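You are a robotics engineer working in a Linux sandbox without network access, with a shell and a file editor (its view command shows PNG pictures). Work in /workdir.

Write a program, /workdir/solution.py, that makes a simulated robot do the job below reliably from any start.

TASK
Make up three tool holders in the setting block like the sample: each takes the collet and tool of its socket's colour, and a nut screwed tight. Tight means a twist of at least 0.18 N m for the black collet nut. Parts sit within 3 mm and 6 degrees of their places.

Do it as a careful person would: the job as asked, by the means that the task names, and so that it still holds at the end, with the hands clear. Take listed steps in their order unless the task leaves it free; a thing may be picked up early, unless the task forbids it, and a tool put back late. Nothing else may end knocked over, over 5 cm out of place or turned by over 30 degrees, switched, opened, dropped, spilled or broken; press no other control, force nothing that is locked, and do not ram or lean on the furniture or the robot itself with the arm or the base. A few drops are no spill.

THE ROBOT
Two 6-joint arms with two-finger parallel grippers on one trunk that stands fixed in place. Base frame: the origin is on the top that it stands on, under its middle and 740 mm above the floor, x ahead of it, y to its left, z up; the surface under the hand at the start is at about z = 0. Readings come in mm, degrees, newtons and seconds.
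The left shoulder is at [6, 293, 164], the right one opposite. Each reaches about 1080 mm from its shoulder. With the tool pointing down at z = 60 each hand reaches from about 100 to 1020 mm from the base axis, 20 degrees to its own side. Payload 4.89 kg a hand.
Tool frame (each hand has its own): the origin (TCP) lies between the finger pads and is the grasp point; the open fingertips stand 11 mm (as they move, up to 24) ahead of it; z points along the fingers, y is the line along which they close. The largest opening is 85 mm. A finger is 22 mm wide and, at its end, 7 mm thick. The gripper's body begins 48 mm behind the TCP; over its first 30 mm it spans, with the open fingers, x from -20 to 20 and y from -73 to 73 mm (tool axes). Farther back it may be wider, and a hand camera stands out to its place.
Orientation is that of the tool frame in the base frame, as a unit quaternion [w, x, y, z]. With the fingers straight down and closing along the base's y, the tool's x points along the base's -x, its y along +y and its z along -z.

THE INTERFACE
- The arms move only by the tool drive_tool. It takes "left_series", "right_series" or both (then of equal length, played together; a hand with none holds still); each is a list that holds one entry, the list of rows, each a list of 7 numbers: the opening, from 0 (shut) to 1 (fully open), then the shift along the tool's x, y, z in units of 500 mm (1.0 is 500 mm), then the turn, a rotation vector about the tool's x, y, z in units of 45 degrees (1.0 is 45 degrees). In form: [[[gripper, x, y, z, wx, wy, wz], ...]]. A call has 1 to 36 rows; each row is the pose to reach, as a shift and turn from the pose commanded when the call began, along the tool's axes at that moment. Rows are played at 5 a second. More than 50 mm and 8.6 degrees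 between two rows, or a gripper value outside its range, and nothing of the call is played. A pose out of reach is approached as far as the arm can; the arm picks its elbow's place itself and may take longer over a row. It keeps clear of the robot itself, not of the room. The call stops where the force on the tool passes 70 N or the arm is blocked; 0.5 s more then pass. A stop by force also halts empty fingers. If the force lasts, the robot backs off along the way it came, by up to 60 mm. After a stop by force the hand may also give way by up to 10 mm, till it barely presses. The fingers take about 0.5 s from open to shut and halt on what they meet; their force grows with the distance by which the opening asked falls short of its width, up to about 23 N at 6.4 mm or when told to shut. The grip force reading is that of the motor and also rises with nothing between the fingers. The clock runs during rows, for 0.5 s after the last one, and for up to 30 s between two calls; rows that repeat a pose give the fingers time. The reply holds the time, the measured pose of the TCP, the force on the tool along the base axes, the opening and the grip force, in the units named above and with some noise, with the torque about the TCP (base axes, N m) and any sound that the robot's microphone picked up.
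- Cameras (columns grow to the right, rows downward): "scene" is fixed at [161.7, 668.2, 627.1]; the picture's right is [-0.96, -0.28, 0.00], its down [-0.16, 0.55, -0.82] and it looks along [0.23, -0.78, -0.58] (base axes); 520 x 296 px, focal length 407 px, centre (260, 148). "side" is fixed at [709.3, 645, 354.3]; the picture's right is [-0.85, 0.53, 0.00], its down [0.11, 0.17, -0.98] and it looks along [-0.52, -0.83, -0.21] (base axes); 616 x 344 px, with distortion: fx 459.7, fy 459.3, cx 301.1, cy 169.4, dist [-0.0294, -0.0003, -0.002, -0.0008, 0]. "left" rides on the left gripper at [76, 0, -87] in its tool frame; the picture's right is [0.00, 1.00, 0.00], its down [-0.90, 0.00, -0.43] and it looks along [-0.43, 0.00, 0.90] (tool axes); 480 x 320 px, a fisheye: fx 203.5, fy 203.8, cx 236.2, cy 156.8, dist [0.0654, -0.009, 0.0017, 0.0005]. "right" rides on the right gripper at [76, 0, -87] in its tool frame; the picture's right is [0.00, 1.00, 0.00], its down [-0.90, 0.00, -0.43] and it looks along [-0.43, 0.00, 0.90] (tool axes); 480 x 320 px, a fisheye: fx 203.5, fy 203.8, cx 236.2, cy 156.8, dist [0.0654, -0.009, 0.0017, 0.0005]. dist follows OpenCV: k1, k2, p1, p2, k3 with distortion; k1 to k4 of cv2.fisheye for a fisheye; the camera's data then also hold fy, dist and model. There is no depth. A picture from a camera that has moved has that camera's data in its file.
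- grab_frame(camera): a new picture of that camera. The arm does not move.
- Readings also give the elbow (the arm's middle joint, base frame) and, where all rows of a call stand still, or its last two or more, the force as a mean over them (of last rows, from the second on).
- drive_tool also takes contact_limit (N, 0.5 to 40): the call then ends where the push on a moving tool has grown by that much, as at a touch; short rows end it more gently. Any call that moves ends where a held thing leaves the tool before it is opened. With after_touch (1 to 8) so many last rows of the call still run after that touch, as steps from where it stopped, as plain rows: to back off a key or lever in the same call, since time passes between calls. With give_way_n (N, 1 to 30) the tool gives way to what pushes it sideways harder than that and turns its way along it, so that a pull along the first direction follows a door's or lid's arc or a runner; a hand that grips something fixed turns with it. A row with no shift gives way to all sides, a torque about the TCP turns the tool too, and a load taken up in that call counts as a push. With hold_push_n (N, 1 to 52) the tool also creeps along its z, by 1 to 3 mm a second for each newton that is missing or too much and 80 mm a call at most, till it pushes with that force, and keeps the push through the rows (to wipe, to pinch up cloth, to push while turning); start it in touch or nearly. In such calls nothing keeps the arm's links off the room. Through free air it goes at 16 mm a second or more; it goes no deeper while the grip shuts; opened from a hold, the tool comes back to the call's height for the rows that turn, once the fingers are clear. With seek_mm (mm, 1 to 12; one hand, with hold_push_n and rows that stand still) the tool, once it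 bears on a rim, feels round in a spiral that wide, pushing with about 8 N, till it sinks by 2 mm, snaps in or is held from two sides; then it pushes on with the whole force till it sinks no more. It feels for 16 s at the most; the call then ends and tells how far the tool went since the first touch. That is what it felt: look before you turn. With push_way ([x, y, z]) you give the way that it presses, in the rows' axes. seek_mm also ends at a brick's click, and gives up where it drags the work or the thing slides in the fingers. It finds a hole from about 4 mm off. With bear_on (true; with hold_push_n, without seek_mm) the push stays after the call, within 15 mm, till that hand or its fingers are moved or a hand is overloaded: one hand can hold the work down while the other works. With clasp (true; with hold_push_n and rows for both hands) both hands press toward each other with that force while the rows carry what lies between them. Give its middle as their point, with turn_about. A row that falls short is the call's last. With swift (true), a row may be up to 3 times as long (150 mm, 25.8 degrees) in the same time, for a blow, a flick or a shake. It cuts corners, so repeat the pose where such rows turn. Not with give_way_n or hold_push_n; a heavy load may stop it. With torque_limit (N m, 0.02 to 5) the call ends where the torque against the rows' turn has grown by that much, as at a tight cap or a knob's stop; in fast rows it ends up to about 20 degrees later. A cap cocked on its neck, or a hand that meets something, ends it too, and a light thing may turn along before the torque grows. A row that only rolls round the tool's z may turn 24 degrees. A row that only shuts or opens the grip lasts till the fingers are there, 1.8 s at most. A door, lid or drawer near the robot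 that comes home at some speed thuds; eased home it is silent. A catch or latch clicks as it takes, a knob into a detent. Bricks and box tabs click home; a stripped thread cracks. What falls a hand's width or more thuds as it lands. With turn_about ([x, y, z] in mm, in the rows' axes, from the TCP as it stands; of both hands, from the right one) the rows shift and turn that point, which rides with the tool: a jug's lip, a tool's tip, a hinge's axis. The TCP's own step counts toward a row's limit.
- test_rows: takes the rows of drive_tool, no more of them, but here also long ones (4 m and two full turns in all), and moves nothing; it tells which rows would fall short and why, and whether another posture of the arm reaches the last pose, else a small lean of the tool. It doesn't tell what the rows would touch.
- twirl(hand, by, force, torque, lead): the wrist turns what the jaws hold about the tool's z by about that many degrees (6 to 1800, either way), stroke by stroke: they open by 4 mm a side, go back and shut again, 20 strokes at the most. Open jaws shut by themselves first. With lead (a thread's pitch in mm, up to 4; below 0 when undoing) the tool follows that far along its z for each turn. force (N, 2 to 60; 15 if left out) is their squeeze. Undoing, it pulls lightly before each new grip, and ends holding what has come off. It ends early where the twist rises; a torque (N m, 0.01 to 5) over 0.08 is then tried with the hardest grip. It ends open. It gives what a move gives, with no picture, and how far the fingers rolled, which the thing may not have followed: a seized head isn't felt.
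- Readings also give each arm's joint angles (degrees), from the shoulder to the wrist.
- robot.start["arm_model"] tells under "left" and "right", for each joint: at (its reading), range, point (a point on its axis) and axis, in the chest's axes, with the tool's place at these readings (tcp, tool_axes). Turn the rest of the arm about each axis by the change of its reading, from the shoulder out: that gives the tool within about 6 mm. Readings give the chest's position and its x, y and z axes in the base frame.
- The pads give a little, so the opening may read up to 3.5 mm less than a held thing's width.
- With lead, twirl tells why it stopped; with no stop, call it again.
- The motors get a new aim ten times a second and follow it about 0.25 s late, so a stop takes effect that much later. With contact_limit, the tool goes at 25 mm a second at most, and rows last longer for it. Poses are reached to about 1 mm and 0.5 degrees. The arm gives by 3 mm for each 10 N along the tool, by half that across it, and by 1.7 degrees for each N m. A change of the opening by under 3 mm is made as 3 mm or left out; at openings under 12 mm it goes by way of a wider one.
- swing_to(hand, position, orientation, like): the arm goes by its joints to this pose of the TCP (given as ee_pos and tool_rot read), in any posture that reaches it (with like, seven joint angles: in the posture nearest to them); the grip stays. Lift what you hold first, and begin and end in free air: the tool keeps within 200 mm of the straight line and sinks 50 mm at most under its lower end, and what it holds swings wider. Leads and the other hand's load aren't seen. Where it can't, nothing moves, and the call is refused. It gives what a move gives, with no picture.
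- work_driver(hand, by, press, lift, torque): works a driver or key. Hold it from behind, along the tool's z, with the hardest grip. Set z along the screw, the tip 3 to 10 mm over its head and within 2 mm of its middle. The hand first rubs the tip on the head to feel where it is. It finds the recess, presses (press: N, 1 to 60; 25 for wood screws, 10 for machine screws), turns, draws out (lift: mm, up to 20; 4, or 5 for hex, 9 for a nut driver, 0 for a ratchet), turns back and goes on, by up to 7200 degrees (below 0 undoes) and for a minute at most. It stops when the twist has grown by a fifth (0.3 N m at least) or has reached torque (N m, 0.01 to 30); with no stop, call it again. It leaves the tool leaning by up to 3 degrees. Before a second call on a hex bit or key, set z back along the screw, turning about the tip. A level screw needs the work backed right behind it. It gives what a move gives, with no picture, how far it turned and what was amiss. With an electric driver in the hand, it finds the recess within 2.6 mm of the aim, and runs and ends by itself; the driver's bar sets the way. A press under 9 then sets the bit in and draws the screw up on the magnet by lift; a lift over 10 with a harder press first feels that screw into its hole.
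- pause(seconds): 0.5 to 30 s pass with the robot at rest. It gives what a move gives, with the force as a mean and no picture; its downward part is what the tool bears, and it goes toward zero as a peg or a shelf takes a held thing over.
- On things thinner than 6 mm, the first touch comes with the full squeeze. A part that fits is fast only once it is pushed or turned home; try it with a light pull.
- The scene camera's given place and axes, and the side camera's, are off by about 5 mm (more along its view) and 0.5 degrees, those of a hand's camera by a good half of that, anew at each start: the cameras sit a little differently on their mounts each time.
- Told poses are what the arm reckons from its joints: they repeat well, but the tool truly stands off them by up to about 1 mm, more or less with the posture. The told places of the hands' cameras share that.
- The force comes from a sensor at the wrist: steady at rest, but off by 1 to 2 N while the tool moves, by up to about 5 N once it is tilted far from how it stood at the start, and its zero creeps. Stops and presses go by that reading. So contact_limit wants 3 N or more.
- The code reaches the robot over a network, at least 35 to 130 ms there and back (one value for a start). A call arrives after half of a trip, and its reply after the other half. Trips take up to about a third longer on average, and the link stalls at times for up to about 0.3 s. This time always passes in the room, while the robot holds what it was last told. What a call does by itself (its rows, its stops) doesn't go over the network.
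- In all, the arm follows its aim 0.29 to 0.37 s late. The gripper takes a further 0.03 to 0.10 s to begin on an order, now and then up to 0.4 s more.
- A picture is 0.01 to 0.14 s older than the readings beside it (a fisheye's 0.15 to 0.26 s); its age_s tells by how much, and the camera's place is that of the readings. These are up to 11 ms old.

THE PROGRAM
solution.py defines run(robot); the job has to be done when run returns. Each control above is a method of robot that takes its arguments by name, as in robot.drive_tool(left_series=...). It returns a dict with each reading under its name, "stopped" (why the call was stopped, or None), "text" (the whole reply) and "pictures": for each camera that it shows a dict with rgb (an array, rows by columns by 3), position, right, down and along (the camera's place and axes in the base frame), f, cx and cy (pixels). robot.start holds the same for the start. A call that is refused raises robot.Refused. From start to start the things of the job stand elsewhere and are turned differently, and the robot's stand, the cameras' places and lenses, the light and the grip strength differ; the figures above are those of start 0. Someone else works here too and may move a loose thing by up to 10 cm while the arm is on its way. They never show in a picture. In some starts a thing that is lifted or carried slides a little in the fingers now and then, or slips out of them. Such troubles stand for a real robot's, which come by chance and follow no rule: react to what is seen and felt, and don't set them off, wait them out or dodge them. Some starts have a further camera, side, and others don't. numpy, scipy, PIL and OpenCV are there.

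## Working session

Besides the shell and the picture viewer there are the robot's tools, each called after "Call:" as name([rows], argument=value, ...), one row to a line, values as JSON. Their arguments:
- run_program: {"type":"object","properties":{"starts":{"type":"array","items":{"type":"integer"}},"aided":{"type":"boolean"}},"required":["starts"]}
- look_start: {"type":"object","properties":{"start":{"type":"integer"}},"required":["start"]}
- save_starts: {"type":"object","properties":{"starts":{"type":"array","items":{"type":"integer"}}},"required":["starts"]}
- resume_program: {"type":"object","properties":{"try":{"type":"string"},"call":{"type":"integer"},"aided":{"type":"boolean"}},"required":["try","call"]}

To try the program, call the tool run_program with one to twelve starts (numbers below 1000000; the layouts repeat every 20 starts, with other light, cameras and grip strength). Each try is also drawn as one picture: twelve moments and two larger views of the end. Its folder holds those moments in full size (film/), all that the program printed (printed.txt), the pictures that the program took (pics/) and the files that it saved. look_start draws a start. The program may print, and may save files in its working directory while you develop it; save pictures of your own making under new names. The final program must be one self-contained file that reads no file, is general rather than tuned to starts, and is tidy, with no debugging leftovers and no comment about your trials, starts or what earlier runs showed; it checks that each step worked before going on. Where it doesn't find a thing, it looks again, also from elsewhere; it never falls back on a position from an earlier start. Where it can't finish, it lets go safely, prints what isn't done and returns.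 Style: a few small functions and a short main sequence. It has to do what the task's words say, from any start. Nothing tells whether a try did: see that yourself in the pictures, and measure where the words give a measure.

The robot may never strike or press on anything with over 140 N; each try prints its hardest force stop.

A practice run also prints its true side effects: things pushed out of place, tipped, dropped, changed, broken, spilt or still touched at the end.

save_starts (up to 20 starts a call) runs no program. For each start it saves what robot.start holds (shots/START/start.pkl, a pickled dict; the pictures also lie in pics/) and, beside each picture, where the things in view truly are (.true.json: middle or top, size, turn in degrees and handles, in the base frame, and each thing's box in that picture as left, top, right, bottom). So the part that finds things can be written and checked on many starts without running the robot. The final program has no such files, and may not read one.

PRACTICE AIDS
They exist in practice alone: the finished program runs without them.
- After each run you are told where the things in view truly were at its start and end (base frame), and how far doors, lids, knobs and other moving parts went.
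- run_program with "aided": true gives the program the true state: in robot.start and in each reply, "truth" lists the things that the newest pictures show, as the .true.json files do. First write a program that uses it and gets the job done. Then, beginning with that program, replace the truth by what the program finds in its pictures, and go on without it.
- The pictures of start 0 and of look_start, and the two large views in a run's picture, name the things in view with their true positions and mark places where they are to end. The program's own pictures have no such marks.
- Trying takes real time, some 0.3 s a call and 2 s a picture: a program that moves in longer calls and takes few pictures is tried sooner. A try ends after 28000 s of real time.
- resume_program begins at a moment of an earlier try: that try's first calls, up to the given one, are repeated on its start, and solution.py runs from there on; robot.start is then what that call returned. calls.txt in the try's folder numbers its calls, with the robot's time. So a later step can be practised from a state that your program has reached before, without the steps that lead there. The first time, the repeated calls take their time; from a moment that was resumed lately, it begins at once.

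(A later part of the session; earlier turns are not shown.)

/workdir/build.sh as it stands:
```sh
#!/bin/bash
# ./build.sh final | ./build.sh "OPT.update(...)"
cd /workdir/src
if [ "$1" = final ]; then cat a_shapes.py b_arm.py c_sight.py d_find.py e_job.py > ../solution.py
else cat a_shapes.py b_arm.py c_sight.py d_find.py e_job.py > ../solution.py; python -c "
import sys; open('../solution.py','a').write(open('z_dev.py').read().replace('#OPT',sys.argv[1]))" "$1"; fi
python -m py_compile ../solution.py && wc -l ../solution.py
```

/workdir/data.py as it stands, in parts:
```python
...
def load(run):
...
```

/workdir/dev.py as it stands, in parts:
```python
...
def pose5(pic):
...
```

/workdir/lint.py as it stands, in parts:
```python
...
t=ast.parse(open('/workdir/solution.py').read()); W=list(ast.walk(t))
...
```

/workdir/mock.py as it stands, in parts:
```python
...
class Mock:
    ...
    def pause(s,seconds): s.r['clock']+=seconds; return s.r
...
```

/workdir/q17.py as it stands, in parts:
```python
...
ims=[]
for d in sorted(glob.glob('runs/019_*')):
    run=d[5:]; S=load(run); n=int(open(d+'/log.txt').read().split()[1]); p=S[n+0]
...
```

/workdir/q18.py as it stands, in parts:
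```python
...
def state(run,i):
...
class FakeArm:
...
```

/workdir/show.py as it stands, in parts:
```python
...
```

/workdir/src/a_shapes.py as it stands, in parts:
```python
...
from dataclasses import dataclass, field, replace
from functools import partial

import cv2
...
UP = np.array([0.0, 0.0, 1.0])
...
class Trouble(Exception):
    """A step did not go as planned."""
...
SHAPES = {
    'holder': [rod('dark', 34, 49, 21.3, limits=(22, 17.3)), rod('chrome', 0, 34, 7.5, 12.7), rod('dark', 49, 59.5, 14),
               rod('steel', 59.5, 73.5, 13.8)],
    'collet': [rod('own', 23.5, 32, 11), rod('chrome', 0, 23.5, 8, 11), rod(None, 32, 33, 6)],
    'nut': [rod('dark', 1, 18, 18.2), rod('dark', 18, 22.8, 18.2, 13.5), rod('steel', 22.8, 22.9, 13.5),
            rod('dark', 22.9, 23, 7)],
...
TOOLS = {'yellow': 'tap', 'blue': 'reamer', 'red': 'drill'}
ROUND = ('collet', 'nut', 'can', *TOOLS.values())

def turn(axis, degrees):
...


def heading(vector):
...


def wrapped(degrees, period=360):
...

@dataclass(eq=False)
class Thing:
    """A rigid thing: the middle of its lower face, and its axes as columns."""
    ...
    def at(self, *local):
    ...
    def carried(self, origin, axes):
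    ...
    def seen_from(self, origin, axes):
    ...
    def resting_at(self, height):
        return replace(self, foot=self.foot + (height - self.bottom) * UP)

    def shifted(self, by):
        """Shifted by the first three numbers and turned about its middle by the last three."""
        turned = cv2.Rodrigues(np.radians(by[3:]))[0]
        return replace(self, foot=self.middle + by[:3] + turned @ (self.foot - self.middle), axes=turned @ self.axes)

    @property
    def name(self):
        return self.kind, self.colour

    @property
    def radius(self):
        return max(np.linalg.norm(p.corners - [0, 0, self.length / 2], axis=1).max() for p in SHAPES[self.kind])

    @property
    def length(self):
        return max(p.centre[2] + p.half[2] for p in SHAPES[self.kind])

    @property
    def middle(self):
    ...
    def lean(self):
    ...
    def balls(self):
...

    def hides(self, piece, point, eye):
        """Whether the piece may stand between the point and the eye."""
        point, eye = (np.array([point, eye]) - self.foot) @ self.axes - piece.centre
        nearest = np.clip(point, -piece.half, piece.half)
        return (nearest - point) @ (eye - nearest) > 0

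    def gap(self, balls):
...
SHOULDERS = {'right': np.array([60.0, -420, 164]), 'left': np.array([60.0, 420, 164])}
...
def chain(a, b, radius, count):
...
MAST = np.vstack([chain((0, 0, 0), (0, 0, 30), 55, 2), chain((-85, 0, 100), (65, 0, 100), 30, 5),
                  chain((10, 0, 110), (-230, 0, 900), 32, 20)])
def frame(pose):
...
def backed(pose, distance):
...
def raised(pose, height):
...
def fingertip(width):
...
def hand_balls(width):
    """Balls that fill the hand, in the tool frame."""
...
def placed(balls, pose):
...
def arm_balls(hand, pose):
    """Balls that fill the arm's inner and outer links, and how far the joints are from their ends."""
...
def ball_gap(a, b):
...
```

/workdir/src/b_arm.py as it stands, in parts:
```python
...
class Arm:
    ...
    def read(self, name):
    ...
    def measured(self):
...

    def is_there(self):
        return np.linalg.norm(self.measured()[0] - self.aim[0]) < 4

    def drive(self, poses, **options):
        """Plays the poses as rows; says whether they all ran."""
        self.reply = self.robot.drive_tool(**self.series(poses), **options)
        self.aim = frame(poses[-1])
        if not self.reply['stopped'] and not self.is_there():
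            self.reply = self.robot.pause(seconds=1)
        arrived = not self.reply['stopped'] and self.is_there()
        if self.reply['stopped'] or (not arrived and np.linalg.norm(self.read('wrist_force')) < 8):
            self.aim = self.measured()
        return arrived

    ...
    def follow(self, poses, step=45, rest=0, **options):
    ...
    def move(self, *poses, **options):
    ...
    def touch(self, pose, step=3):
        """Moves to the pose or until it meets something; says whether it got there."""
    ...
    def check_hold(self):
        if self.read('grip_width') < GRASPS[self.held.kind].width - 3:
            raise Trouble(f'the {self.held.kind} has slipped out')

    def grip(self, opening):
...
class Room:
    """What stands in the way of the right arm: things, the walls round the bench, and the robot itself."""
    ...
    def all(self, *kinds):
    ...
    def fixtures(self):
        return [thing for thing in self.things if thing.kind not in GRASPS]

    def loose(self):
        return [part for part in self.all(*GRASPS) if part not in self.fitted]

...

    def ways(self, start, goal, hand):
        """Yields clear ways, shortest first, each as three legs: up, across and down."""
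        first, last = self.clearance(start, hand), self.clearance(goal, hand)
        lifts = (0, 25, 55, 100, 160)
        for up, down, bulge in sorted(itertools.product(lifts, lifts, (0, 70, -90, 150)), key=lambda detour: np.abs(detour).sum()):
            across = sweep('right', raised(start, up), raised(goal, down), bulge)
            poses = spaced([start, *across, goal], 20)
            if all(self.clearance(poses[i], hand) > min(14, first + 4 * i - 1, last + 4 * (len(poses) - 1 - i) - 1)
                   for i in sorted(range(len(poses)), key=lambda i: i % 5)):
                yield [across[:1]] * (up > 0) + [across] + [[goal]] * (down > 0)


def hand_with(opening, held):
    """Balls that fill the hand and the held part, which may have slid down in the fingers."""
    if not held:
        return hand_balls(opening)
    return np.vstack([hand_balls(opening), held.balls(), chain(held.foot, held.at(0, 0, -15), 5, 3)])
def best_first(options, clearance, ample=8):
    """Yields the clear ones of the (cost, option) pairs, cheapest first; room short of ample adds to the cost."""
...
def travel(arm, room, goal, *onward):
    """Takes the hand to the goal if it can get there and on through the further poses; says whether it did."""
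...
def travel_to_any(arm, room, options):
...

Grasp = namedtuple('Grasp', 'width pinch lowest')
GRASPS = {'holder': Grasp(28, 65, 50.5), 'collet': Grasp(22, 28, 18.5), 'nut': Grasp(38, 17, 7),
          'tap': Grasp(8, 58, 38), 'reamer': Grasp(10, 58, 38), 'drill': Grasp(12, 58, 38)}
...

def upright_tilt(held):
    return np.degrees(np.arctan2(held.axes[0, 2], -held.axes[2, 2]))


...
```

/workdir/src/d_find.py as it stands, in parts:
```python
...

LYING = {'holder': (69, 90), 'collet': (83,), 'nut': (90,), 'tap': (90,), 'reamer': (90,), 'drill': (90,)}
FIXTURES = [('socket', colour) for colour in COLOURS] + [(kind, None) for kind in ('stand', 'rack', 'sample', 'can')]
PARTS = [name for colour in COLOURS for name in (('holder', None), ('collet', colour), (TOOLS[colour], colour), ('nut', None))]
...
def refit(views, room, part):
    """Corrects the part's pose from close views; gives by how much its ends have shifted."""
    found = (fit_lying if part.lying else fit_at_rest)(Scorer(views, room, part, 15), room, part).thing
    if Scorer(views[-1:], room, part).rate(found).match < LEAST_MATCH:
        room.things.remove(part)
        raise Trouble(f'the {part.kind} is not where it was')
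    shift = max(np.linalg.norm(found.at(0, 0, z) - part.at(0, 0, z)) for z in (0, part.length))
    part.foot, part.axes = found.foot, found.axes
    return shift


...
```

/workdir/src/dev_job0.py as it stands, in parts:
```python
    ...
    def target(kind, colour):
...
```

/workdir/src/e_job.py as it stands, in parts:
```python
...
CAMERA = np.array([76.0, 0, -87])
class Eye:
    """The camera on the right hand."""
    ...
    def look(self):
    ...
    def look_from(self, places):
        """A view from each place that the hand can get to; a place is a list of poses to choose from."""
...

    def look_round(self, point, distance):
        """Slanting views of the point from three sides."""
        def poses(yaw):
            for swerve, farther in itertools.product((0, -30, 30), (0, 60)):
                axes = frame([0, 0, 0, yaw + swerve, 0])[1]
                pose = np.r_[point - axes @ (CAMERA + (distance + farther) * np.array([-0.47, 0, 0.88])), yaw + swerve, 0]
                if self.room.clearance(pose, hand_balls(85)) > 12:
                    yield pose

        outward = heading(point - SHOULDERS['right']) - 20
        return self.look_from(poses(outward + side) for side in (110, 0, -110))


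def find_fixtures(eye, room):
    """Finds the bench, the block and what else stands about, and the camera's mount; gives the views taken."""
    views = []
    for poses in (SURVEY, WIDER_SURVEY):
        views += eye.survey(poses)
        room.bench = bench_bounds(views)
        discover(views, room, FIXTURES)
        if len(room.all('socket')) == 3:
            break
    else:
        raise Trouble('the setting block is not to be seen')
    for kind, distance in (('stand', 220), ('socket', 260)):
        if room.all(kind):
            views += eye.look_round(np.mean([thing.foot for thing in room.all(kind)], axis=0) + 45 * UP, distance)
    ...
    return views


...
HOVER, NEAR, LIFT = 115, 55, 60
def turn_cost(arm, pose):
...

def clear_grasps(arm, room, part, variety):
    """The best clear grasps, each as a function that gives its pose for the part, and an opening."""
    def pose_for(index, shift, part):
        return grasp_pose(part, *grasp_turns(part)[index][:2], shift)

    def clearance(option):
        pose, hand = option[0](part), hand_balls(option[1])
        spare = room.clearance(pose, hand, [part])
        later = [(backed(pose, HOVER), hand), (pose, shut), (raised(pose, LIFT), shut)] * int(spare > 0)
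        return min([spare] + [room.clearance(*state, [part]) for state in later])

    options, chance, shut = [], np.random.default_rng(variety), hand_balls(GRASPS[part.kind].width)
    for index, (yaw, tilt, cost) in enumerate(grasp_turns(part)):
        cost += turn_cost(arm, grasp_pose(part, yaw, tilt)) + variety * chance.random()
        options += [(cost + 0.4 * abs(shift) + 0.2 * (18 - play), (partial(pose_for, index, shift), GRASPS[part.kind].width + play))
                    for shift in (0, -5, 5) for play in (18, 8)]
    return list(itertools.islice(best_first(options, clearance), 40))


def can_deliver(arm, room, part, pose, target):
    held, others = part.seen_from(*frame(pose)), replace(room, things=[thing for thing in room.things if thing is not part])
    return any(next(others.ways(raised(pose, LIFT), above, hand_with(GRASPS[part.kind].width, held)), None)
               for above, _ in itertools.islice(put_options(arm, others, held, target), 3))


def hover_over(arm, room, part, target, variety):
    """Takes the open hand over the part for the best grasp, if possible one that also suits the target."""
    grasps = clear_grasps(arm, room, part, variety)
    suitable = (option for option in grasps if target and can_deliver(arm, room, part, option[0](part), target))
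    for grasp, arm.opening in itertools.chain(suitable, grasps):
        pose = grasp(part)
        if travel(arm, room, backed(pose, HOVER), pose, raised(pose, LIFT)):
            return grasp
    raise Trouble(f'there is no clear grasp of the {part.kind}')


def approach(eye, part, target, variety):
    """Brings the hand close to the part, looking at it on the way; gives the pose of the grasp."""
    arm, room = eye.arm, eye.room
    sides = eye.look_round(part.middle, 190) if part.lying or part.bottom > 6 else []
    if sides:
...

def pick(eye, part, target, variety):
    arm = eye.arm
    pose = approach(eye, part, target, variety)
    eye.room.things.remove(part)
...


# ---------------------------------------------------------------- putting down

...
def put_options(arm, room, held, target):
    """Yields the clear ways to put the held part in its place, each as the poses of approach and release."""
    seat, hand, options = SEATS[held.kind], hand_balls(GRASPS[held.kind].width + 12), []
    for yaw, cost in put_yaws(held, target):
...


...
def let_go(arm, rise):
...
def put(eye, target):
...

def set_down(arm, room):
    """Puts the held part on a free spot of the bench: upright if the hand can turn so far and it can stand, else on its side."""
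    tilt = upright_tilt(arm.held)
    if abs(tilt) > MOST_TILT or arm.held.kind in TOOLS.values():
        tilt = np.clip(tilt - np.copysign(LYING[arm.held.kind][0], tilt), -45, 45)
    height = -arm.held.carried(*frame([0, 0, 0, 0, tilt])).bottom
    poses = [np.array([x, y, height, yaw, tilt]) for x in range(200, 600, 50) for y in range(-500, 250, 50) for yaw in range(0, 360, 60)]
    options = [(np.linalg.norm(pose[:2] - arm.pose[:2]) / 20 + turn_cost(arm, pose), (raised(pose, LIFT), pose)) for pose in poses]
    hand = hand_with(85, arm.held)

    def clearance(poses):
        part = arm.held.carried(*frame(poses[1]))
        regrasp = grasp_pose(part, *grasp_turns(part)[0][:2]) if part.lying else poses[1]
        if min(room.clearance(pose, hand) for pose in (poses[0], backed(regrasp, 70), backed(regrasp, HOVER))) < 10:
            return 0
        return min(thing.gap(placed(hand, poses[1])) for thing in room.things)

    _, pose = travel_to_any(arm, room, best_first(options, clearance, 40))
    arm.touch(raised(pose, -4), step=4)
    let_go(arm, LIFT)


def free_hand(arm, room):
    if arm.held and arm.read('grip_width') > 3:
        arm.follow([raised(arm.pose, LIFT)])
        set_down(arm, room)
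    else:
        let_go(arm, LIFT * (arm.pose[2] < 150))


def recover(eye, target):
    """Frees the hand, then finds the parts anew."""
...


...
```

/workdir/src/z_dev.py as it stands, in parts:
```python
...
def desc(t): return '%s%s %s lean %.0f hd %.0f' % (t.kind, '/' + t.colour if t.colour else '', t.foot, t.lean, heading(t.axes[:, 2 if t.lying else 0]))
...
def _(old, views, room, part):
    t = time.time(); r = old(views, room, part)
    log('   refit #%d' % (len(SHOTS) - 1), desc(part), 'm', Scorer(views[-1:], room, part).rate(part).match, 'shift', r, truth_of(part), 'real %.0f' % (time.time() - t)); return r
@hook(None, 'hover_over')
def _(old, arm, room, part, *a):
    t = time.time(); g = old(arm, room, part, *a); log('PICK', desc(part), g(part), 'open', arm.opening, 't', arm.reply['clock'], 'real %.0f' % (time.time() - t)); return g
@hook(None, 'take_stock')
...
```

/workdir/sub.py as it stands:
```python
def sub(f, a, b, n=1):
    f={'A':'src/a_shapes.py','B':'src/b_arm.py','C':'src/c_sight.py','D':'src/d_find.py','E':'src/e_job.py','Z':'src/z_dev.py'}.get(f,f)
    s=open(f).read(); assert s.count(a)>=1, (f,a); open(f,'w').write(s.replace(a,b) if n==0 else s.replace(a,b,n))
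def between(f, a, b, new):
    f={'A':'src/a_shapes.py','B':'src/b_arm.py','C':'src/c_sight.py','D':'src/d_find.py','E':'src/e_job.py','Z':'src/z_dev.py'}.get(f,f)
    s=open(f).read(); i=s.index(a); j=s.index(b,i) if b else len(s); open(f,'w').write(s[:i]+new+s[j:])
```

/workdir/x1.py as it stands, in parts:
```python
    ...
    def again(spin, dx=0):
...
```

```bash
cd /workdir; cat > /tmp/ed.py <<'E'
exec(open('sub.py').read())
sub('A', """    def hides(self""", """    def surface(self):
        rings = [piece.corners[:32] * (1 - t) + piece.corners[32:] * t for piece in SHAPES[self.kind] for t in np.linspace(0, 1, 7)]
        return self.foot + np.vstack(rings) @ self.axes.T

    def hides(self""")
sub('A', """    @property
    def lying(self):""", """    @property
    def bearing(self):
        return heading(self.axes[:, 2]) if 8 < self.lean < 172 else 0

    @property
    def lying(self):""")
sub('B', """    def is_there(self):
        return np.linalg.norm(self.measured()[0] - self.aim[0]) < 4
""", """    def lag(self):
        return np.linalg.norm(self.measured()[0] - self.aim[0])
""")
sub('B', """        if not self.reply['stopped'] and not self.is_there():
            self.reply = self.robot.pause(seconds=1)
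        arrived = not self.reply['stopped'] and self.is_there()
        if self.reply['stopped'] or (not arrived and np.linalg.norm(self.read('wrist_force')) < 8):
""", """        if not self.reply['stopped'] and self.lag() > 4:
            self.reply = self.robot.pause(seconds=1)
        arrived = not self.reply['stopped'] and self.lag() < 8
        if self.reply['stopped'] or (self.lag() > 4 and np.linalg.norm(self.read('wrist_force')) < 8):
""")
sub('B', "GRASPS[self.held.kind].width - 3", "PINCHES[self.held.kind].width - 3")
sub('B', "not in GRASPS]", "not in PINCHES]")
sub('B', "self.all(*GRASPS)", "self.all(*PINCHES)")
between('B', "Grasp = namedtuple", "def upright_tilt", '''# ---------------------------------------------------------------- grasps

# Where a part is held for fitting: its width there, the height on it, and how low on it a finger may reach.
Pinch = namedtuple('Pinch', 'width height lowest')
PINCHES = {'holder': Pinch(28, 65, 50.5), 'collet': Pinch(22, 28, 18.5), 'nut': Pinch(38, 17, 7),
           'tap': Pinch(8, 58, 38), 'reamer': Pinch(10, 58, 38), 'drill': Pinch(12, 58, 38)}
Grasp = namedtuple('Grasp', 'height depth spin tilt shift fits')
MOST_TILT = 56


def grasp_pose(part, grasp):
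    """The hand's pose, with the fingertips past the part's axis but off the ground; and the width between the pads."""
    yaw = part.bearing + grasp.spin
    axes = frame([0, 0, 0, yaw, grasp.tilt])[1]
    tips = part.at(0, 0, grasp.height) + axes @ [grasp.shift, 0, grasp.depth]
    tips[2] = max(tips[2], max(0, part.bottom) + 1 + 11 * abs(axes[2, 0]))
    x, y, z = ((part.surface() - tips) @ axes).T
    y = np.append(y[(abs(x) < 11) & (z < 0)], 0)
    return np.r_[tips + axes @ [0, (y.min() + y.max()) / 2, -fingertip(np.ptp(y))], yaw, grasp.tilt], np.ptp(y)


def fitting_grasps(part):
    """Yields the grasps in which a part can go into its place, each with a cost; the camera must see a tool from its side."""
    width, height, lowest = PINCHES[part.kind]
    if part.lean <= 8:
        turns = [(spin, tilt, tilt, abs(tilt)) for spin in range(0, 360, 15) for tilt in range(-45, 1 if part.kind in TOOLS.values() else 46, 15)]
    else:
        slants = [(min(45, part.lean) + more, abs(more)) for more in (0, -7, 7, -15)]
        turns = [(90 - 90 * side, side * (part.lean - slant), slant, cost) for side in (1, -1) for slant, cost in slants]
    for (spin, tilt, slant, cost), shift in itertools.product(turns, (0, -5, 5)):
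        depth = (height - lowest - 11 * abs(np.sin(np.radians(slant)))) / np.cos(np.radians(slant))
        grasp = Grasp(height, np.clip(depth, 3.5, 20), spin, tilt, shift, True)
        if abs(tilt) < 62 and abs(grasp_pose(part, grasp)[1] - width) < 3:
            yield 0.1 * cost + 0.4 * abs(shift), grasp


def moving_grasps(part):
    """Yields grasps that only serve to move or turn a fallen part, across it or from end to end, each with a cost."""
    middle, holds = part.length / 2, []
    if part.lying:
        holds += [(height, 5, spin, 0) for height in np.linspace(6, part.length - 6, 5) for spin in (0, 180)]
        holds += [(middle, 20, spin, shift) for spin in (90, 270) for shift in (0, -6, 6)]
    elif part.lean > 90:
        holds += [(middle, 8, spin, 0) for spin in range(0, 360, 30)]
    for (height, depth, spin, shift), tilt in itertools.product(holds, range(-45, 46, 15)):
        slant = np.degrees(np.arccos(-frame([0, 0, 0, part.bearing + spin, tilt])[1][:, 2] @ part.axes[:, 2]))
        yield 0.1 * (slant + abs(height - middle)) + 0.02 * abs(tilt) + 0.4 * abs(shift), Grasp(height, depth, spin, tilt, shift, False)


def resting_tilt(held):
    """The hand's tilt that brings the held part nearest to a way in which it can rest: upright if it can be."""
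    def cost(tilt):
        pose = [0, 0, 0, 0, tilt]
        part, fingers = held.carried(*frame(pose)), placed(hand_balls(30), pose)
        leans = LYING[part.kind][:1] + (0, 180) * (part.kind not in TOOLS.values())
        return (min(abs(part.lean - lean) + 0.05 * lean for lean in leans) + 0.02 * abs(tilt)
                + 2 * max(0, part.bottom - (fingers[:, 2] - fingers[:, 3]).min()))

    return min(range(-MOST_TILT, MOST_TILT + 1), key=cost)


''')
sub('D', """LYING = {'holder': (69, 90), 'collet': (83,), 'nut': (90,), 'tap': (90,), 'reamer': (90,), 'drill': (90,)}
""", "")
sub('A', """ROUND = (""", """LYING = {'holder': (68, 90), 'collet': (83,), 'nut': (90,), 'tap': (90,), 'reamer': (90,), 'drill': (90,)}
ROUND = (""")
between('E', "    def look_round", "def find_fixtures", '''    def look_round(self, point, distance):
        """Slanting views of the point from three sides."""
        def poses(side):
            for swerve, slope, twist, farther in itertools.product((0, -30, 30, -60, 60, 180), (28, 45), (0, -60, 60), (0, 60)):
                camera = point + turn('z', side + swerve) @ turn('y', -slope) @ UP * (distance + farther)
                turns = [side + swerve + twist, 0]
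                pose = np.r_[camera - frame([0, 0, 0, *turns])[1] @ CAMERA, turns]
                if self.room.clearance(pose, hand_balls(85)) > 12:
                    yield pose

        outward = heading(point - SHOULDERS['right']) - 20
        return self.look_from(itertools.islice(poses(outward + side), 6) for side in (110, 0, -110))


''')
between('E', "def clear_grasps", "# ---------------------------------------------------------------- putting down", '''def clear_grasps(arm, room, part, variety):
    """The best grasps that leave room for the hand, those for fitting first, each with the opening for it."""
    def clearance(option):
        (pose, width), hand = grasp_pose(part, option[0]), hand_balls(option[1])
        spare = room.clearance(pose, hand, [part])
        later = [(backed(pose, HOVER), hand), (pose, hand_balls(width)), (raised(pose, LIFT), hand_balls(width))] * int(spare > 0)
        return min([spare] + [room.clearance(*state, [part]) for state in later])

    def options(grasps):
        for cost, grasp in grasps:
            pose, width = grasp_pose(part, grasp)
            cost += turn_cost(arm, pose) + variety * chance.random()
            yield from ((cost + 0.2 * (18 - play), (grasp, width + play)) for play in (18, 8) if width + play <= 85)

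    chance = np.random.default_rng(variety)
    return [option for grasps in (fitting_grasps, moving_grasps) for option in itertools.islice(best_first(options(grasps(part)), clearance), 30)]


def can_deliver(arm, room, part, grasp, target):
    pose, width = grasp_pose(part, grasp)
    held, others = part.seen_from(*frame(pose)), replace(room, things=[thing for thing in room.things if thing is not part])
    return any(next(others.ways(raised(pose, LIFT), above, hand_with(width, held)), None)
               for above, _ in itertools.islice(put_options(arm, others, held, target), 3))


def hover_over(arm, room, part, target, variety):
    """Takes the open hand over the part for the best grasp, if possible one that also suits the target."""
    options = clear_grasps(arm, room, part, variety)
    suitable = (option for option in options[:12] if target and option[0].fits and can_deliver(arm, room, part, option[0], target))
    for grasp, arm.opening in itertools.chain(suitable, options):
        pose, _ = grasp_pose(part, grasp)
        if travel(arm, room, backed(pose, HOVER), backed(pose, -8), raised(pose, LIFT)):
            return grasp
    raise Trouble(f'there is no clear grasp of the {part.kind}')


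def approach(eye, part, target, variety):
    """Brings the hand close to the part, looking at it on the way, until the looks agree; gives the grasp."""
    def confirmed(views):
        before, _ = grasp_pose(part, grasp)
        refit(views, room, part)
        change = grasp_pose(part, grasp)[0] - before
        return np.linalg.norm(change[:3]) < 4 and abs(wrapped(change[3])) < 7

    arm, room = eye.arm, eye.room
    sides = eye.look_round(part.middle, 190) if part.lean > 8 or part.bottom > 6 else []
    if sides:
        refit(sides, room, part)
    for _ in range(4):
        grasp = hover_over(arm, room, part, target, variety)
        if confirmed(views := sides + [eye.look()]):
            arm.move(backed(grasp_pose(part, grasp)[0], NEAR))
            if confirmed(views + [eye.look()]):
                return grasp
    raise Trouble(f'the {part.kind} does not keep still')


def pick(eye, part, target, variety):
    """Lifts the part; says whether it is held in a way that allows fitting it."""
    arm, grasp = eye.arm, approach(eye, part, target, variety)
    pose, width = grasp_pose(part, grasp)
    eye.room.things.remove(part)
    arm.touch(pose, step=5)
    if np.linalg.norm(arm.pose[:3] - pose[:3]) > (6 if part.lying else 3):
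        raise Trouble(f'the fingers met something on the way to the {part.kind}')
    if abs(arm.grip(0) - width) > (3 if grasp.fits else 0.25 * width):
        raise Trouble(f'the fingers missed the {part.kind}')
    arm.held = part.seen_from(*arm.measured())
    arm.held.foot[1] -= arm.held.at(0, 0, grasp.height)[1]
    arm.move(raised(arm.pose, LIFT), step=20)
    return grasp.fits


''')
sub('E', "GRASPS[held.kind].width + 12", "PINCHES[held.kind].width + 12")
between('E', "def set_down", "def recover", '''def set_down(arm, room):
    """Puts the held part on a spot of the bench that leaves room to take it up again."""
    def clearance(poses):
        part = arm.held.carried(*frame(poses[1]))
        regrasp = next((grasp_pose(part, grasp)[0] for _, grasp in fitting_grasps(part)), poses[1])
        if min(room.clearance(pose, hand_balls(85)) for pose in (poses[0], backed(regrasp, 70), backed(regrasp, HOVER))) < 10:
            return 0
        return min(thing.gap(placed(hand_with(85, arm.held), poses[1])) for thing in room.things)

    tilt = resting_tilt(arm.held)
    height = -arm.held.carried(*frame([0, 0, 0, 0, tilt])).bottom
    poses = [np.array([x, y, height, yaw, tilt]) for x in range(200, 600, 50) for y in range(-500, 250, 50) for yaw in range(0, 360, 60)]
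    options = [(np.linalg.norm(pose[:2] - arm.pose[:2]) / 20 + turn_cost(arm, pose), (raised(pose, LIFT), pose)) for pose in poses]
    _, pose = travel_to_any(arm, room, best_first(options, clearance, 40))
    arm.touch(raised(pose, -4), step=4)
    let_go(arm, LIFT)


def free_hand(arm, room):
    rise = LIFT * (arm.pose[2] < 150)
    if arm.held and arm.read('grip_width') > 3:
        arm.follow([raised(arm.pose, rise)])
        set_down(arm, room)
    else:
        let_go(arm, rise)


''')
sub('E', """    pick(eye, part, target, variety)
    put(eye, target)
""", """    if pick(eye, part, target, variety) and next(put_options(arm, room, arm.held, target), None):
        put(eye, target)
    else:
        set_down(arm, room)
""")
sub('D', """    \"\"\"Corrects the part's pose from close views; gives by how much its ends have shifted.\"\"\"""", """    \"\"\"Corrects the part's pose from close views.\"\"\"""")
sub('D', """    shift = max(np.linalg.norm(found.at(0, 0, z) - part.at(0, 0, z)) for z in (0, part.length))
    part.foot, part.axes = found.foot, found.axes
    return shift
""", """    part.foot, part.axes = found.foot, found.axes
""")
sub('A', "from functools import partial\n", "")
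sub('Z', "'shift', r, ", "")
sub('Z', "desc(part), g(part), 'open'", "desc(part), grasp_pose(part, g)[0], 'fits' if g.fits else 'MOVING %s' % np.array(g[:5], float), 'open'")
E
python /tmp/ed.py; sed -i 's/GRASPS/PINCHES/' show.py; ./build.sh final; python lint.py; grep -n GRASPS src/*.py | grep -v dev_
```

```text
1215 ../solution.py
undefined set() unused set()
```

```bash
cd /workdir; cat > q23.py <<'E'
exec(open('q18.py').read().split("if __name__")[0])
def fake(pose):
    arm=FakeArm(pose); arm.reaches=lambda poses:True
    def move(*a,**k): arm.pose=a[-1]
    arm.move=arm.touch=move; arm.grip=lambda *a:0; arm.read=lambda n:10
    return arm
if __name__=='__main__':
  for run,kind in (('240','holder'),('252','holder'),('255','holder'),('258','collet'),('242','collet'),('249','reamer'),('253','nut')):
    S=load('020_start'+run); S,p,room=state('020_start'+run,len(S)-1)
    part=[t for t in room.all(kind) if t.lying][0]; arm=fake(pose5(p)); t=time.time()
    o=clear_grasps(arm,room,part,0); print(run,kind,part.foot,round(part.lean),len(o),sum(g.fits for g,_ in o),round(time.time()-t,1))
    try:
        g=hover_over(arm,room,part,None,0); pose,w=grasp_pose(part,g); print('   ',np.array(g,float),pose,round(w,1),round(arm.opening,1),round(room.clearance(pose,hand_balls(arm.opening),[part]),1))
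        room.things.remove(part); arm.held=held=part.seen_from(*frame(pose)); arm.pose=raised(pose,60); arm.opening=0; t=time.time()
        set_down(arm,room); print('    set',arm.pose,held.carried(*frame(arm.pose)).lean.round(),round(time.time()-t,1))
    except Trouble as e: print('   ',e)
  S,p,room=state('020_start256',56); arm=fake(pose5(p)); eye=Eye(arm,room); eye.look=lambda:arm.pose
  for pt in ([21,-313,20],[48,279,20],[77,-101,20],[100,-500,20],[400,-100,20]): print(pt,np.array(eye.look_round(np.array(pt,float),260)).round().tolist())
E
python q23.py
```

```text
240 holder [  96.2 -133.5   18.1] 91 12 0 0.4
    [36.8  5.   0.   0.   0.   0. ] [  77.4 -101.9   34.5  120.8    0. ] 42.6 60.6 16.4
    set [200.    0.   92.5 300.  -23. ] 68.0 0.4
252 holder [390.7  40.2   7.5] 68 12 0 0.7
    [ 36.8  20.  270.   15.   -6.    0. ] [387.2  75.5  18.2 372.6  15. ] 76.1 84.1 2.3
    set [450.   0.  75.   0.   0.] 69.0 0.7
255 holder [349.6  81.5   6.5] 67 0 0 0.6
    there is no clear grasp of the holder
258 collet [ 214.9 -407.2    7.7] 83 20 0 0.5
    [ 16.5   5.    0.  -45.    0.    0. ] [ 213.  -409.4   25.8 -130.7  -45. ] 21.6 39.6 4.3
    set [ 350.  -500.    82.2   60.   -45. ] 83.0 0.7
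242 collet [ 353.5 -194.9    8.1] 83 16 0 0.7
    [16.5 20.  90.  15.   0.   0. ] [ 354.9 -211.1   26.3    2.2   15. ] 34.5 52.5 5.0
    set [450.  -50.   82.2   0.    6. ] 83.0 1.9
249 reamer [502.3 -85.5   5. ] 90 38 8 0.9
    [58.  18.4  0.  38.   0.   1. ] [441.5 -74.8  27.  170.   38. ] 9.7 27.7 3.8
    set [ 450. -100.   83.  240.   38.] 90.0 1.5
253 nut [201.2  46.6  18.2] 90 30 0 0.6
    [11.5  5.   0.  30.   0.   0. ] [211.8  29.1  33.8 -58.8  30. ] 36.4 54.4 8.0
    set [200.   50.   89.8 120.   30. ] 90.0 0.2
[21, -313, 20] [[104.0, -213.0, 216.0, 140.0, 0.0], [87.0, -201.0, 216.0, -30.0, 0.0], [-22.0, -159.0, 117.0, 10.0, 0.0]]
[48, 279, 20] []
[77, -101, 20] [[123.0, -103.0, 163.0, 177.0, 0.0], [59.0, -143.0, 163.0, 67.0, 0.0], [64.0, -57.0, 163.0, -73.0, 0.0]]
[100, -500, 20] [[93.0, -630.0, 216.0, -3.0, 0.0], [290.0, -441.0, 159.0, -83.0, 0.0], [194.0, -590.0, 216.0, -133.0, 0.0]]
[400, -100, 20] [[432.0, -134.0, 163.0, 133.0, 0.0], [358.0, -118.0, 163.0, 23.0, 0.0], [397.0, -54.0, 163.0, -87.0, 0.0]]
```

```bash
cd /workdir; cat > q24.py <<'E'
exec(open('q23.py').read().split("if __name__")[0])
def parts_of(pose,hand,room,but=()):
    inner,outer,j=arm_balls('right',pose); h=placed(hand,pose); whole=np.vstack([h,inner[7:],outer])
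    near=np.vstack([h,outer+[0,0,0,15]])
    return np.array([j,ball_gap(h,inner)-30,ball_gap(outer[9:],inner[:15])-35,ball_gap(whole,room.body)-15,(h[:,2]-h[:,3]).min()+1.5]).round(),sorted((round(t.gap(near)),t.kind) for t in room.things if t not in but)[:2]
if __name__=='__main__':
  S=load('020_start253'); S,p,room=state('020_start253',len(S)-1); part=[t for t in room.all('nut') if t.lying][0]
  for c,g in list(fitting_grasps(part))[::3]: pose,w=grasp_pose(part,g); print(pose,w,parts_of(pose,hand_balls(w+8),room,[part]),parts_of(backed(pose,HOVER),hand_balls(w+8),room,[part]))
  S,p,room=state('020_start256',56); part=max(room.all('nut'),key=lambda t:t.foot[1]); arm=fake(np.array([400,-100,320,0,0.]))
  o=clear_grasps(arm,room,part,0); print(len(o),[(grasp_pose(part,g)[0].round().tolist(),round(room.clearance(grasp_pose(part,g)[0],hand_balls(w),[part]))) for g,w in o[:8]])
  for q in ([48,279,170,0,0],[148,279,170,0,0],[200,279,170,180,0],[150,200,170,100,0]): print(q,parts_of(np.array(q,float),hand_balls(85),room))
  S=load('020_start255'); S,p,room=state('020_start255',len(S)-1); part=[t for t in room.all('holder') if t.lying][0]
  R=[]
  for h,d,sp,ti,sh in itertools.product(np.linspace(6,67.5,9),(0,5),range(0,360,15),range(-45,46,15),(0,)):
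    pose,w=grasp_pose(part,Grasp(h,d,sp,ti,sh,False))
    if w<77: R.append((round(room.clearance(pose,hand_balls(w+8),[part]),1),round(h),d,sp,ti,round(w)))
  print(sorted(R)[::-1][:25])
E
python q24.py
```

```text
Traceback (most recent call last):
  File "/workdir/q24.py", line 1, in <module>
    exec(open('q23.py').read().split("if __name__")[0])
    ~~~~^^^^^^^^^^^^^^^^^^^^^^^^^^^^^^^^^^^^^^^^^^^^^^^
  File "<string>", line 1
    exec(open('q18.py').read().split("
                                     ^
SyntaxError: unterminated string literal (detected at line 1)
```

```bash
cd /workdir; cat > off.py <<'E'
exec(open('dev.py').read()); exec(open('src/e_job.py').read())
np.set_printoptions(suppress=True,precision=1,linewidth=200)
def state(run,i=-1):
    S=load(run); p=S[i]; room=Room(); room.bench=p['bench']; room.body=BODY; room.things=[Thing(*t) for t in p['room']]; return S,p,room
class FakeArm:
    def __init__(s,pose): s.pose=pose; s.opening=85; s.held=None
def fake(pose):
    arm=FakeArm(np.array(pose,float)); arm.reaches=lambda poses:True
    def move(*a,**k): arm.pose=a[-1]
    arm.move=arm.touch=move; arm.grip=lambda *a:0; arm.read=lambda n:10
    return arm
def parts_of(pose,hand,room,but=()):
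    inner,outer,j=arm_balls('right',pose); h=placed(hand,pose); whole=np.vstack([h,inner[7:],outer])
    near=np.vstack([h,outer+[0,0,0,15]])
    return np.array([j,ball_gap(h,inner)-30,ball_gap(outer[9:],inner[:15])-35,ball_gap(whole,room.body)-15,(h[:,2]-h[:,3]).min()+1.5]).round(),sorted((round(t.gap(near)),t.kind) for t in room.things if t not in but)[:2]
E
python - <<'E'
s=open('q24.py').read(); open('q24.py','w').write("exec(open('off.py').read())\nif 1:"+s.split("if __name__=='__main__':")[1])
E
python q24.py
```

```text
[217.2  20.3  32.  -58.8  45. ] 36.400000000000006 (array([ 72., 216., 101.,  77.,  11.]), [(-17, 'drill'), (-8, 'holder')]) (array([ 85., 166., 117., 120.,  92.]), [(-12, 'drill'), (-8, 'reamer')])
[217.7  19.3  29.8 -58.8  52. ] 36.400000000000006 (array([ 75., 209.,  94.,  83.,  10.]), [(-24, 'reamer'), (-18, 'drill')]) (array([ 90., 154., 112., 127.,  81.]), [(-16, 'reamer'), (-12, 'drill')])
[216.2  21.8  33.6 -58.8  38. ] 36.400000000000006 (array([ 68., 226., 110.,  71.,  12.]), [(-10, 'drill'), (-5, 'holder')]) (array([ 79., 182., 127., 112., 102.]), [(-1, 'drill'), (11, 'reamer')])
[218.   18.9  27.1 -58.8  60. ] 36.400000000000006 (array([ 78., 206.,  91.,  88.,   9.]), [(-38, 'reamer'), (-28, 'nut')]) (array([ 94., 146., 111., 135.,  66.]), [(-24, 'reamer'), (-7, 'drill')])
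[217.2  20.3  32.  121.2 -45. ] 36.40000000000001 (array([ 68., 216., 101.,  77.,  11.]), [(-21, 'socket'), (-17, 'drill')]) (array([ 55., 166., 117., 120.,  92.]), [(-12, 'drill'), (1, 'reamer')])
[217.7  19.3  29.8 121.2 -52. ] 36.400000000000006 (array([ 65., 209.,  94.,  83.,   5.]), [(-24, 'reamer'), (-22, 'socket')]) (array([ 50., 154., 112., 127.,  76.]), [(-16, 'reamer'), (-12, 'drill')])
[216.2  21.8  33.6 121.2 -38. ] 36.400000000000006 (array([ 72., 226., 110.,  71.,  12.]), [(-14, 'holder'), (-10, 'drill')]) (array([ 61., 182., 127., 112., 102.]), [(-9, 'reamer'), (-1, 'drill')])
[218.   18.9  27.1 121.2 -60. ] 36.400000000000006 (array([ 62., 206.,  91.,  88., -14.]), [(-38, 'reamer'), (-28, 'nut')]) (array([ 46., 146., 111., 135.,  43.]), [(-24, 'reamer'), (-7, 'drill')])
30 [([48.0, 279.0, 31.0, 45.0, 0.0], 12), ([48.0, 279.0, 31.0, 30.0, 0.0], 12), ([48.0, 279.0, 31.0, 135.0, 0.0], 12), ([48.0, 279.0, 31.0, 315.0, 0.0], 12), ([48.0, 279.0, 31.0, 210.0, 0.0], 12), ([46.0, 276.0, 33.0, 60.0, -15.0], 12), ([45.0, 276.0, 33.0, 45.0, -15.0], 12), ([47.0, 275.0, 33.0, 75.0, -15.0], 12)]
[48, 279, 170, 0, 0] (array([ 80., 364., 256.,  -6., 160.]), [(137, 'nut'), (183, 'rack')])
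[148, 279, 170, 0, 0] (array([ 88., 364., 255.,  24., 160.]), [(126, 'rack'), (159, 'nut')])
[200, 279, 170, 180, 0] (array([ 48., 364., 255.,  63., 160.]), [(119, 'rack'), (189, 'nut')])
[150, 200, 170, 100, 0] (array([129., 363., 256., 103., 160.]), [(119, 'rack'), (155, 'nut')])
[(np.float64(17.1), 44, 0, 315, 0, 52), (np.float64(17.1), 44, 0, 135, 0, 52), (np.float64(16.2), 44, 0, 315, -15, 51), (np.float64(16.2), 44, 0, 135, 15, 51), (np.float64(16.1), 37, 0, 315, 15, 52), (np.float64(16.1), 37, 0, 135, -15, 52), (np.float64(15.5), 29, 0, 300, 0, 63), (np.float64(15.5), 29, 0, 120, 0, 63), (np.float64(14.3), 44, 5, 315, 0, 52), (np.float64(14.3), 44, 5, 135, 0, 52), (np.float64(14.1), 52, 0, 135, 30, 52), (np.float64(14.0), 37, 0, 300, -15, 63), (np.float64(14.0), 37, 0, 120, 15, 63), (np.float64(13.7), 52, 0, 315, -15, 52), (np.float64(13.7), 52, 0, 135, 15, 52), (np.float64(13.7), 37, 0, 315, 0, 48), (np.float64(13.7), 37, 0, 135, 0, 48), (np.float64(13.0), 29, 0, 120, 15, 63), (np.float64(12.8), 37, 5, 300, -15, 64), (np.float64(12.8), 37, 5, 120, 15, 64), (np.float64(12.8), 29, 5, 300, 0, 67), (np.float64(12.8), 29, 5, 120, 0, 67), (np.float64(12.6), 44, 5, 315, -15, 51), (np.float64(12.6), 44, 5, 135, 15, 51), (np.float64(12.6), 44, 0, 120, 30, 59)]
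```

```bash
cd /workdir; cat > /tmp/ed.py <<'E'
exec(open('sub.py').read())
sub('B', """        holds += [(middle, 20, spin, shift) for spin in (90, 270) for shift in (0, -6, 6)]
    elif part.lean > 90:
        holds += [(middle, 8, spin, 0) for spin in range(0, 360, 30)]
""", """        holds += [(middle, 20, spin, shift) for spin in (90, 270) for shift in (0, -6, 6)]
    if part.lean > 8:
        holds += [(middle, 7, spin, 0) for spin in (30, 55, 125, 150, 210, 235, 305, 330)]
""")
sub('B', """        yield 0.1 * (slant + abs(height - middle)) + 0.02 * abs(tilt) + 0.4 * abs(shift), Grasp(height, depth, spin, tilt, shift, False)
""", """        cost = 0.1 * (slant + abs(height - middle)) + 0.02 * abs(tilt) + 0.4 * abs(shift) + 10 * (spin % 90 > 0)
        yield cost, Grasp(height, depth, spin, tilt, shift, False)
""")
sub('B', "across it or from end to end, each", "across it, from end to end or askew, each")
sub('B', """    def ways(self, start, goal, hand):
        \"\"\"Yields clear""", """    def direct_ways(self, start, goal, hand):
        \"\"\"Yields clear""")
sub('B', """[[goal]] * (down > 0)
""", """[[goal]] * (down > 0)

    def ways(self, start, goal, hand):
        yield from self.direct_ways(start, goal, hand)
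        for there, on in zip(self.direct_ways(start, HUB, hand), self.direct_ways(HUB, goal, hand)):
            yield there + on
""")
sub('B', """@dataclass
class Room:""", """HUB = np.array([400.0, -150, 300, 0, 0])


@dataclass
class Room:""")
between('E', "def clear_grasps", "    def options(grasps)", '''def grasp_clearance(room, part, grasp, opening):
    """The least room to spare while the hand comes in, shuts and lifts."""
    (pose, width), hand = grasp_pose(part, grasp), hand_balls(opening)
    spare = room.clearance(pose, hand, [part])
    later = [(backed(pose, HOVER), hand), (backed(pose, 30), hand), (pose, hand_balls(width)), (raised(pose, LIFT), hand_balls(width))]
    return min([spare] + [room.clearance(*state, [part]) for state in later if spare > 0])


def clear_grasps(arm, room, part, variety):
    """The best grasps that leave room for the hand, those for fitting first, each with the opening for it."""
''')
sub('E', """    return [option for grasps in (fitting_grasps, moving_grasps) for option in itertools.islice(best_first(options(grasps(part)), clearance), 30)]
""", """    ranked = [best_first(options(grasps(part)), lambda option: grasp_clearance(room, part, *option)) for grasps in (fitting_grasps, moving_grasps)]
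    return [option for grasps in ranked for option in itertools.islice(grasps, 30)]
""")
sub('E', """    if abs(arm.grip(0) - width) > (3 if grasp.fits else 0.25 * width):
""", """    if not (width - 3 if grasp.fits else 4) < arm.grip(0) < width + (3 if grasp.fits else 9):
""")
sub('E', """        regrasp = next((grasp_pose(part, grasp)[0] for _, grasp in fitting_grasps(part)), poses[1])
        if min(room.clearance(pose, hand_balls(85)) for pose in (poses[0], backed(regrasp, 70), backed(regrasp, HOVER))) < 10:
            return 0
        return min(thing.gap(placed(hand_with(85, arm.held), poses[1])) for thing in room.things)
""", """        regrasp = grasp_pose(part, Grasp(part.length / 2, 0, 0, part.lean - 45 if part.lying else 0, 0, False))[0]
        if min(room.clearance(pose, hand_balls(85)) for pose in (poses[0], backed(regrasp, 20), backed(regrasp, HOVER))) < 10:
            return 0
        return min(thing.gap(placed(hand_with(85, arm.held), pose)) for thing in room.things for pose in (poses[1], regrasp))
""")
E
python /tmp/ed.py; ./build.sh final; python lint.py
cat > mc.py <<'E'
exec(open('off.py').read())
import collections
rng=np.random.default_rng(int(sys.argv[1])); N=int(sys.argv[2]); C=collections.Counter(); bad=[]
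runs=sorted(glob.glob('runs/019_*')+glob.glob('runs/020_*')); SS={}
for n in range(N):
    run=os.path.basename(runs[rng.integers(len(runs))])
    if run not in SS: SS[run]=[{k:p[k] for k in ('room','bench','pose','tag')} for p in load(run)]
    S=SS[run]; idx=[i for i,p in enumerate(S) if p['tag']=='approach']; p=S[idx[rng.integers(len(idx))]]
    room=Room(); room.bench=p['bench']; room.body=BODY; room.things=[Thing(*t) for t in p['room']]
    cand=[t for t in room.all(*PINCHES) if t.foot[2]<7 and not t.lying]
    if not cand: continue
    old=min(cand,key=lambda t:np.linalg.norm(t.foot-p['pose'][0])); room.things.remove(old)
    part=Thing(old.kind,old.foot.copy(),turn('z',rng.uniform(0,360))@turn('y',LYING[old.kind][0]),old.colour).resting_at(0)
    d=turn('z',rng.uniform(0,360))[:,0]; part.foot[:2]+=old.foot[:2]-part.middle[:2]
    def gap(q): 
        b=np.c_[q.surface()[::3],np.zeros(len(q.surface()[::3]))]; return min([t.gap(b) for t in room.things]+[ball_gap(b,np.vstack([MAST,[[60,-420,20,70],[60,420,20,70]]]))])
    k=0
    while gap(part)<=0.01 and k<60: part.foot=part.foot+3*d; k+=1
    hit=False
    for k in range(int(rng.uniform(20,150)/2)):
        q=replace(part,foot=part.foot+2*d)
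        if gap(q)<=0.01: hit=True; break
        part=q
    if gap(part)<=0.01: continue
    room.things.append(part); arm=fake([400,-150,300,0,0]); t=time.time()
    try:
        g=hover_over(arm,room,part,None,0); pose,w=grasp_pose(part,g); c=grasp_clearance(room,part,g,arm.opening)
        res='fits' if g.fits else 'askew' if g.spin%90 else 'ends' if g.spin%180 else 'across'
    except Trouble:
        res='NONE'; print(run,part.kind,part.foot,round(part.bearing),sorted((round(t.gap(part.balls())),t.kind) for t in room.things if t is not part)[:3],flush=True)
    C[part.kind,hit,res]+=1
for k in sorted(C): print(k,C[k])
E
(timeout 550 python mc.py 1 250 > /tmp/mc1.txt &  timeout 550 python mc.py 2 250 > /tmp/mc2.txt; wait); cat /tmp/mc1.txt; grep -v "^(" /tmp/mc2.txt
```

```text
1227 ../solution.py
undefined set() unused set()
019_start236 holder [136.2  -2.9   7. ] -170 [(26, 'socket'), (42, 'socket'), (48, 'tab')]
020_start256 holder [55.5 19.6  7. ] -13 [(34, 'socket'), (55, 'socket'), (55, 'tab')]
019_start236 collet [  41.6 -349.6    8.1] 94 [(123, 'stand'), (171, 'tab'), (174, 'socket')]
020_start253 collet [249.8 -56.1   8.1] 80 [(0, 'nut'), (1, 'socket'), (13, 'tab')]
020_start256 collet [ -29.8 -370.7    8.1] -30 [(188, 'stand'), (228, 'collet'), (246, 'tab')]
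019_start236 holder [ 70.8 -52.    7. ] 88 [(79, 'socket'), (82, 'socket'), (97, 'tab')]
019_start236 holder [125.3 -10.4   7. ] 159 [(36, 'socket'), (47, 'socket'), (59, 'tab')]
019_start228 collet [ 259.8 -209.6    8.1] 104 [(-2, 'socket'), (4, 'socket'), (22, 'holder')]
020_start242 nut [ 128.3 -352.    18.2] 104 [(155, 'socket'), (157, 'stand'), (157, 'tab')]
019_start230 tap [ 174.5 -456.9    4. ] 129 [(37, 'stand'), (106, 'reamer'), (116, 'drill')]
020_start259 tap [ 124.3 -542.8    4. ] 86 [(66, 'stand'), (134, 'reamer'), (141, 'drill')]
('collet', False, 'across') 8
('collet', False, 'askew') 1
('collet', False, 'fits') 27
('collet', True, 'NONE') 4
('collet', True, 'across') 10
('collet', True, 'ends') 2
('collet', True, 'fits') 1
('drill', False, 'across') 6
('drill', False, 'askew') 1
('drill', False, 'fits') 6
('drill', True, 'across') 1
('drill', True, 'fits') 1
('holder', False, 'NONE') 1
('holder', False, 'across') 12
('holder', False, 'askew') 1
('holder', False, 'ends') 1
('holder', False, 'fits') 38
('holder', True, 'NONE') 3
('holder', True, 'across') 6
('holder', True, 'ends') 3
('holder', True, 'fits') 13
('nut', False, 'NONE') 1
('nut', False, 'across') 20
('nut', False, 'fits') 22
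('nut', True, 'across') 8
('nut', True, 'askew') 1
('nut', True, 'ends') 6
('nut', True, 'fits') 2
('reamer', False, 'across') 4
('reamer', False, 'askew') 2
('reamer', False, 'fits') 2
('reamer', True, 'across') 1
('reamer', True, 'fits') 1
('tap', False, 'NONE') 1
('tap', False, 'across') 4
('tap', False, 'ends') 1
('tap', False, 'fits') 7
('tap', True, 'NONE') 1
('tap', True, 'across') 1
('tap', True, 'ends') 1
019_start224 collet [ 149.8 -478.4    8.1] -171 [(75, 'stand'), (146, 'reamer'), (154, 'drill')]
019_start230 holder [92.2 46.8  7. ] -88 [(112, 'nut'), (158, 'socket'), (169, 'tab')]
019_start221 collet [ 25.4 -67.1   8.1] 43 [(110, 'socket'), (122, 'tab'), (129, 'holder')]
020_start251 holder [ 244.8 -121.9    7. ] -84 [(1, 'socket'), (6, 'socket'), (9, 'collet')]
019_start229 collet [ 175.3 -393.     8.1] 133 [(115, 'stand'), (211, 'drill'), (237, 'tab')]
020_start256 holder [108.   32.8   7. ] -129 [(50, 'socket'), (62, 'tab'), (78, 'socket')]
019_start230 drill [ 134. -425.    6.] 54 [(50, 'stand'), (132, 'tab'), (138, 'socket')]
019_start233 nut [62.8 46.  18.2] 150 [(200, 'socket'), (207, 'tab'), (219, 'rack')]
```

```bash
cd /workdir; cat > /tmp/ed.py <<'E'
exec(open('sub.py').read())
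between('B', "def moving_grasps", "def resting_tilt", '''def moving_grasps(part):
    """Yields grasps that only serve to move or turn a fallen part, across it, from end to end or askew, each with a cost."""
    middle = part.length / 2
    holds = [(middle, depth, spin, 0) for depth in (7, 20) for spin in range(0, 360, 15)]
    holds += [(height, 5, spin, 0) for height in np.linspace(6, part.length - 6, 4) for spin in (0, 180)]
    holds += [(middle, 20, spin, shift) for spin in (90, 270) for shift in (-6, 6)]
    for (height, depth, spin, shift), tilt in itertools.product(holds * bool(part.lean > 8), range(-60, 61, 15)):
        _, closing, along = part.axes[:, 2] @ frame([0, 0, 0, part.bearing + spin, tilt])[1]
        cost = 6 * along + 10 * abs(closing) * np.hypot(1, 0) * (spin % 90 > 0) + 0.2 * abs(closing) * (20 - depth)
        yield cost + 0.1 * abs(height - middle) + (tilt / 40) ** 4 + 0.4 * abs(shift), Grasp(height, depth, spin, tilt, shift, False)


''')
sub('B', " * np.hypot(1, 0)", "")
sub('B', "(tilt / 40) ** 4", "(tilt / 45) ** 4")
E
python /tmp/ed.py; ./build.sh final; python lint.py
(timeout 550 python mc.py 1 250 > /tmp/mc1.txt &  timeout 550 python mc.py 2 250 > /tmp/mc2.txt; wait); grep -h -v "^(" /tmp/mc1.txt /tmp/mc2.txt; cat /tmp/mc[12].txt | grep "^(" | awk '{a[$3]+=$4} END{for(k in a) print k,a[k]}'
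```

```text
1225 ../solution.py
undefined set() unused set()
019_start236 holder [136.2  -2.9   7. ] -170 [(26, 'socket'), (42, 'socket'), (48, 'tab')]
020_start256 holder [55.5 19.6  7. ] -13 [(34, 'socket'), (55, 'socket'), (55, 'tab')]
019_start236 collet [  41.6 -349.6    8.1] 94 [(123, 'stand'), (171, 'tab'), (174, 'socket')]
020_start253 collet [249.8 -56.1   8.1] 80 [(0, 'nut'), (1, 'socket'), (13, 'tab')]
020_start256 collet [ -29.8 -370.7    8.1] -30 [(188, 'stand'), (228, 'collet'), (246, 'tab')]
019_start236 holder [ 70.8 -52.    7. ] 88 [(79, 'socket'), (82, 'socket'), (97, 'tab')]
019_start236 holder [125.3 -10.4   7. ] 159 [(36, 'socket'), (47, 'socket'), (59, 'tab')]
019_start228 collet [ 259.8 -209.6    8.1] 104 [(-2, 'socket'), (4, 'socket'), (22, 'holder')]
020_start242 nut [ 128.3 -352.    18.2] 104 [(155, 'socket'), (157, 'stand'), (157, 'tab')]
019_start230 tap [ 174.5 -456.9    4. ] 129 [(37, 'stand'), (106, 'reamer'), (116, 'drill')]
020_start259 tap [ 124.3 -542.8    4. ] 86 [(66, 'stand'), (134, 'reamer'), (141, 'drill')]
019_start224 collet [ 149.8 -478.4    8.1] -171 [(75, 'stand'), (146, 'reamer'), (154, 'drill')]
019_start230 holder [92.2 46.8  7. ] -88 [(112, 'nut'), (158, 'socket'), (169, 'tab')]
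019_start221 collet [ 25.4 -67.1   8.1] 43 [(110, 'socket'), (122, 'tab'), (129, 'holder')]
019_start229 collet [ 175.3 -393.     8.1] 133 [(115, 'stand'), (211, 'drill'), (237, 'tab')]
020_start256 holder [108.   32.8   7. ] -129 [(50, 'socket'), (62, 'tab'), (78, 'socket')]
019_start230 drill [ 134. -425.    6.] 54 [(50, 'stand'), (132, 'tab'), (138, 'socket')]
019_start233 nut [62.8 46.  18.2] 150 [(200, 'socket'), (207, 'tab'), (219, 'rack')]
'ends') 37
'askew') 15
'across') 138
'fits') 261
'NONE') 18
```

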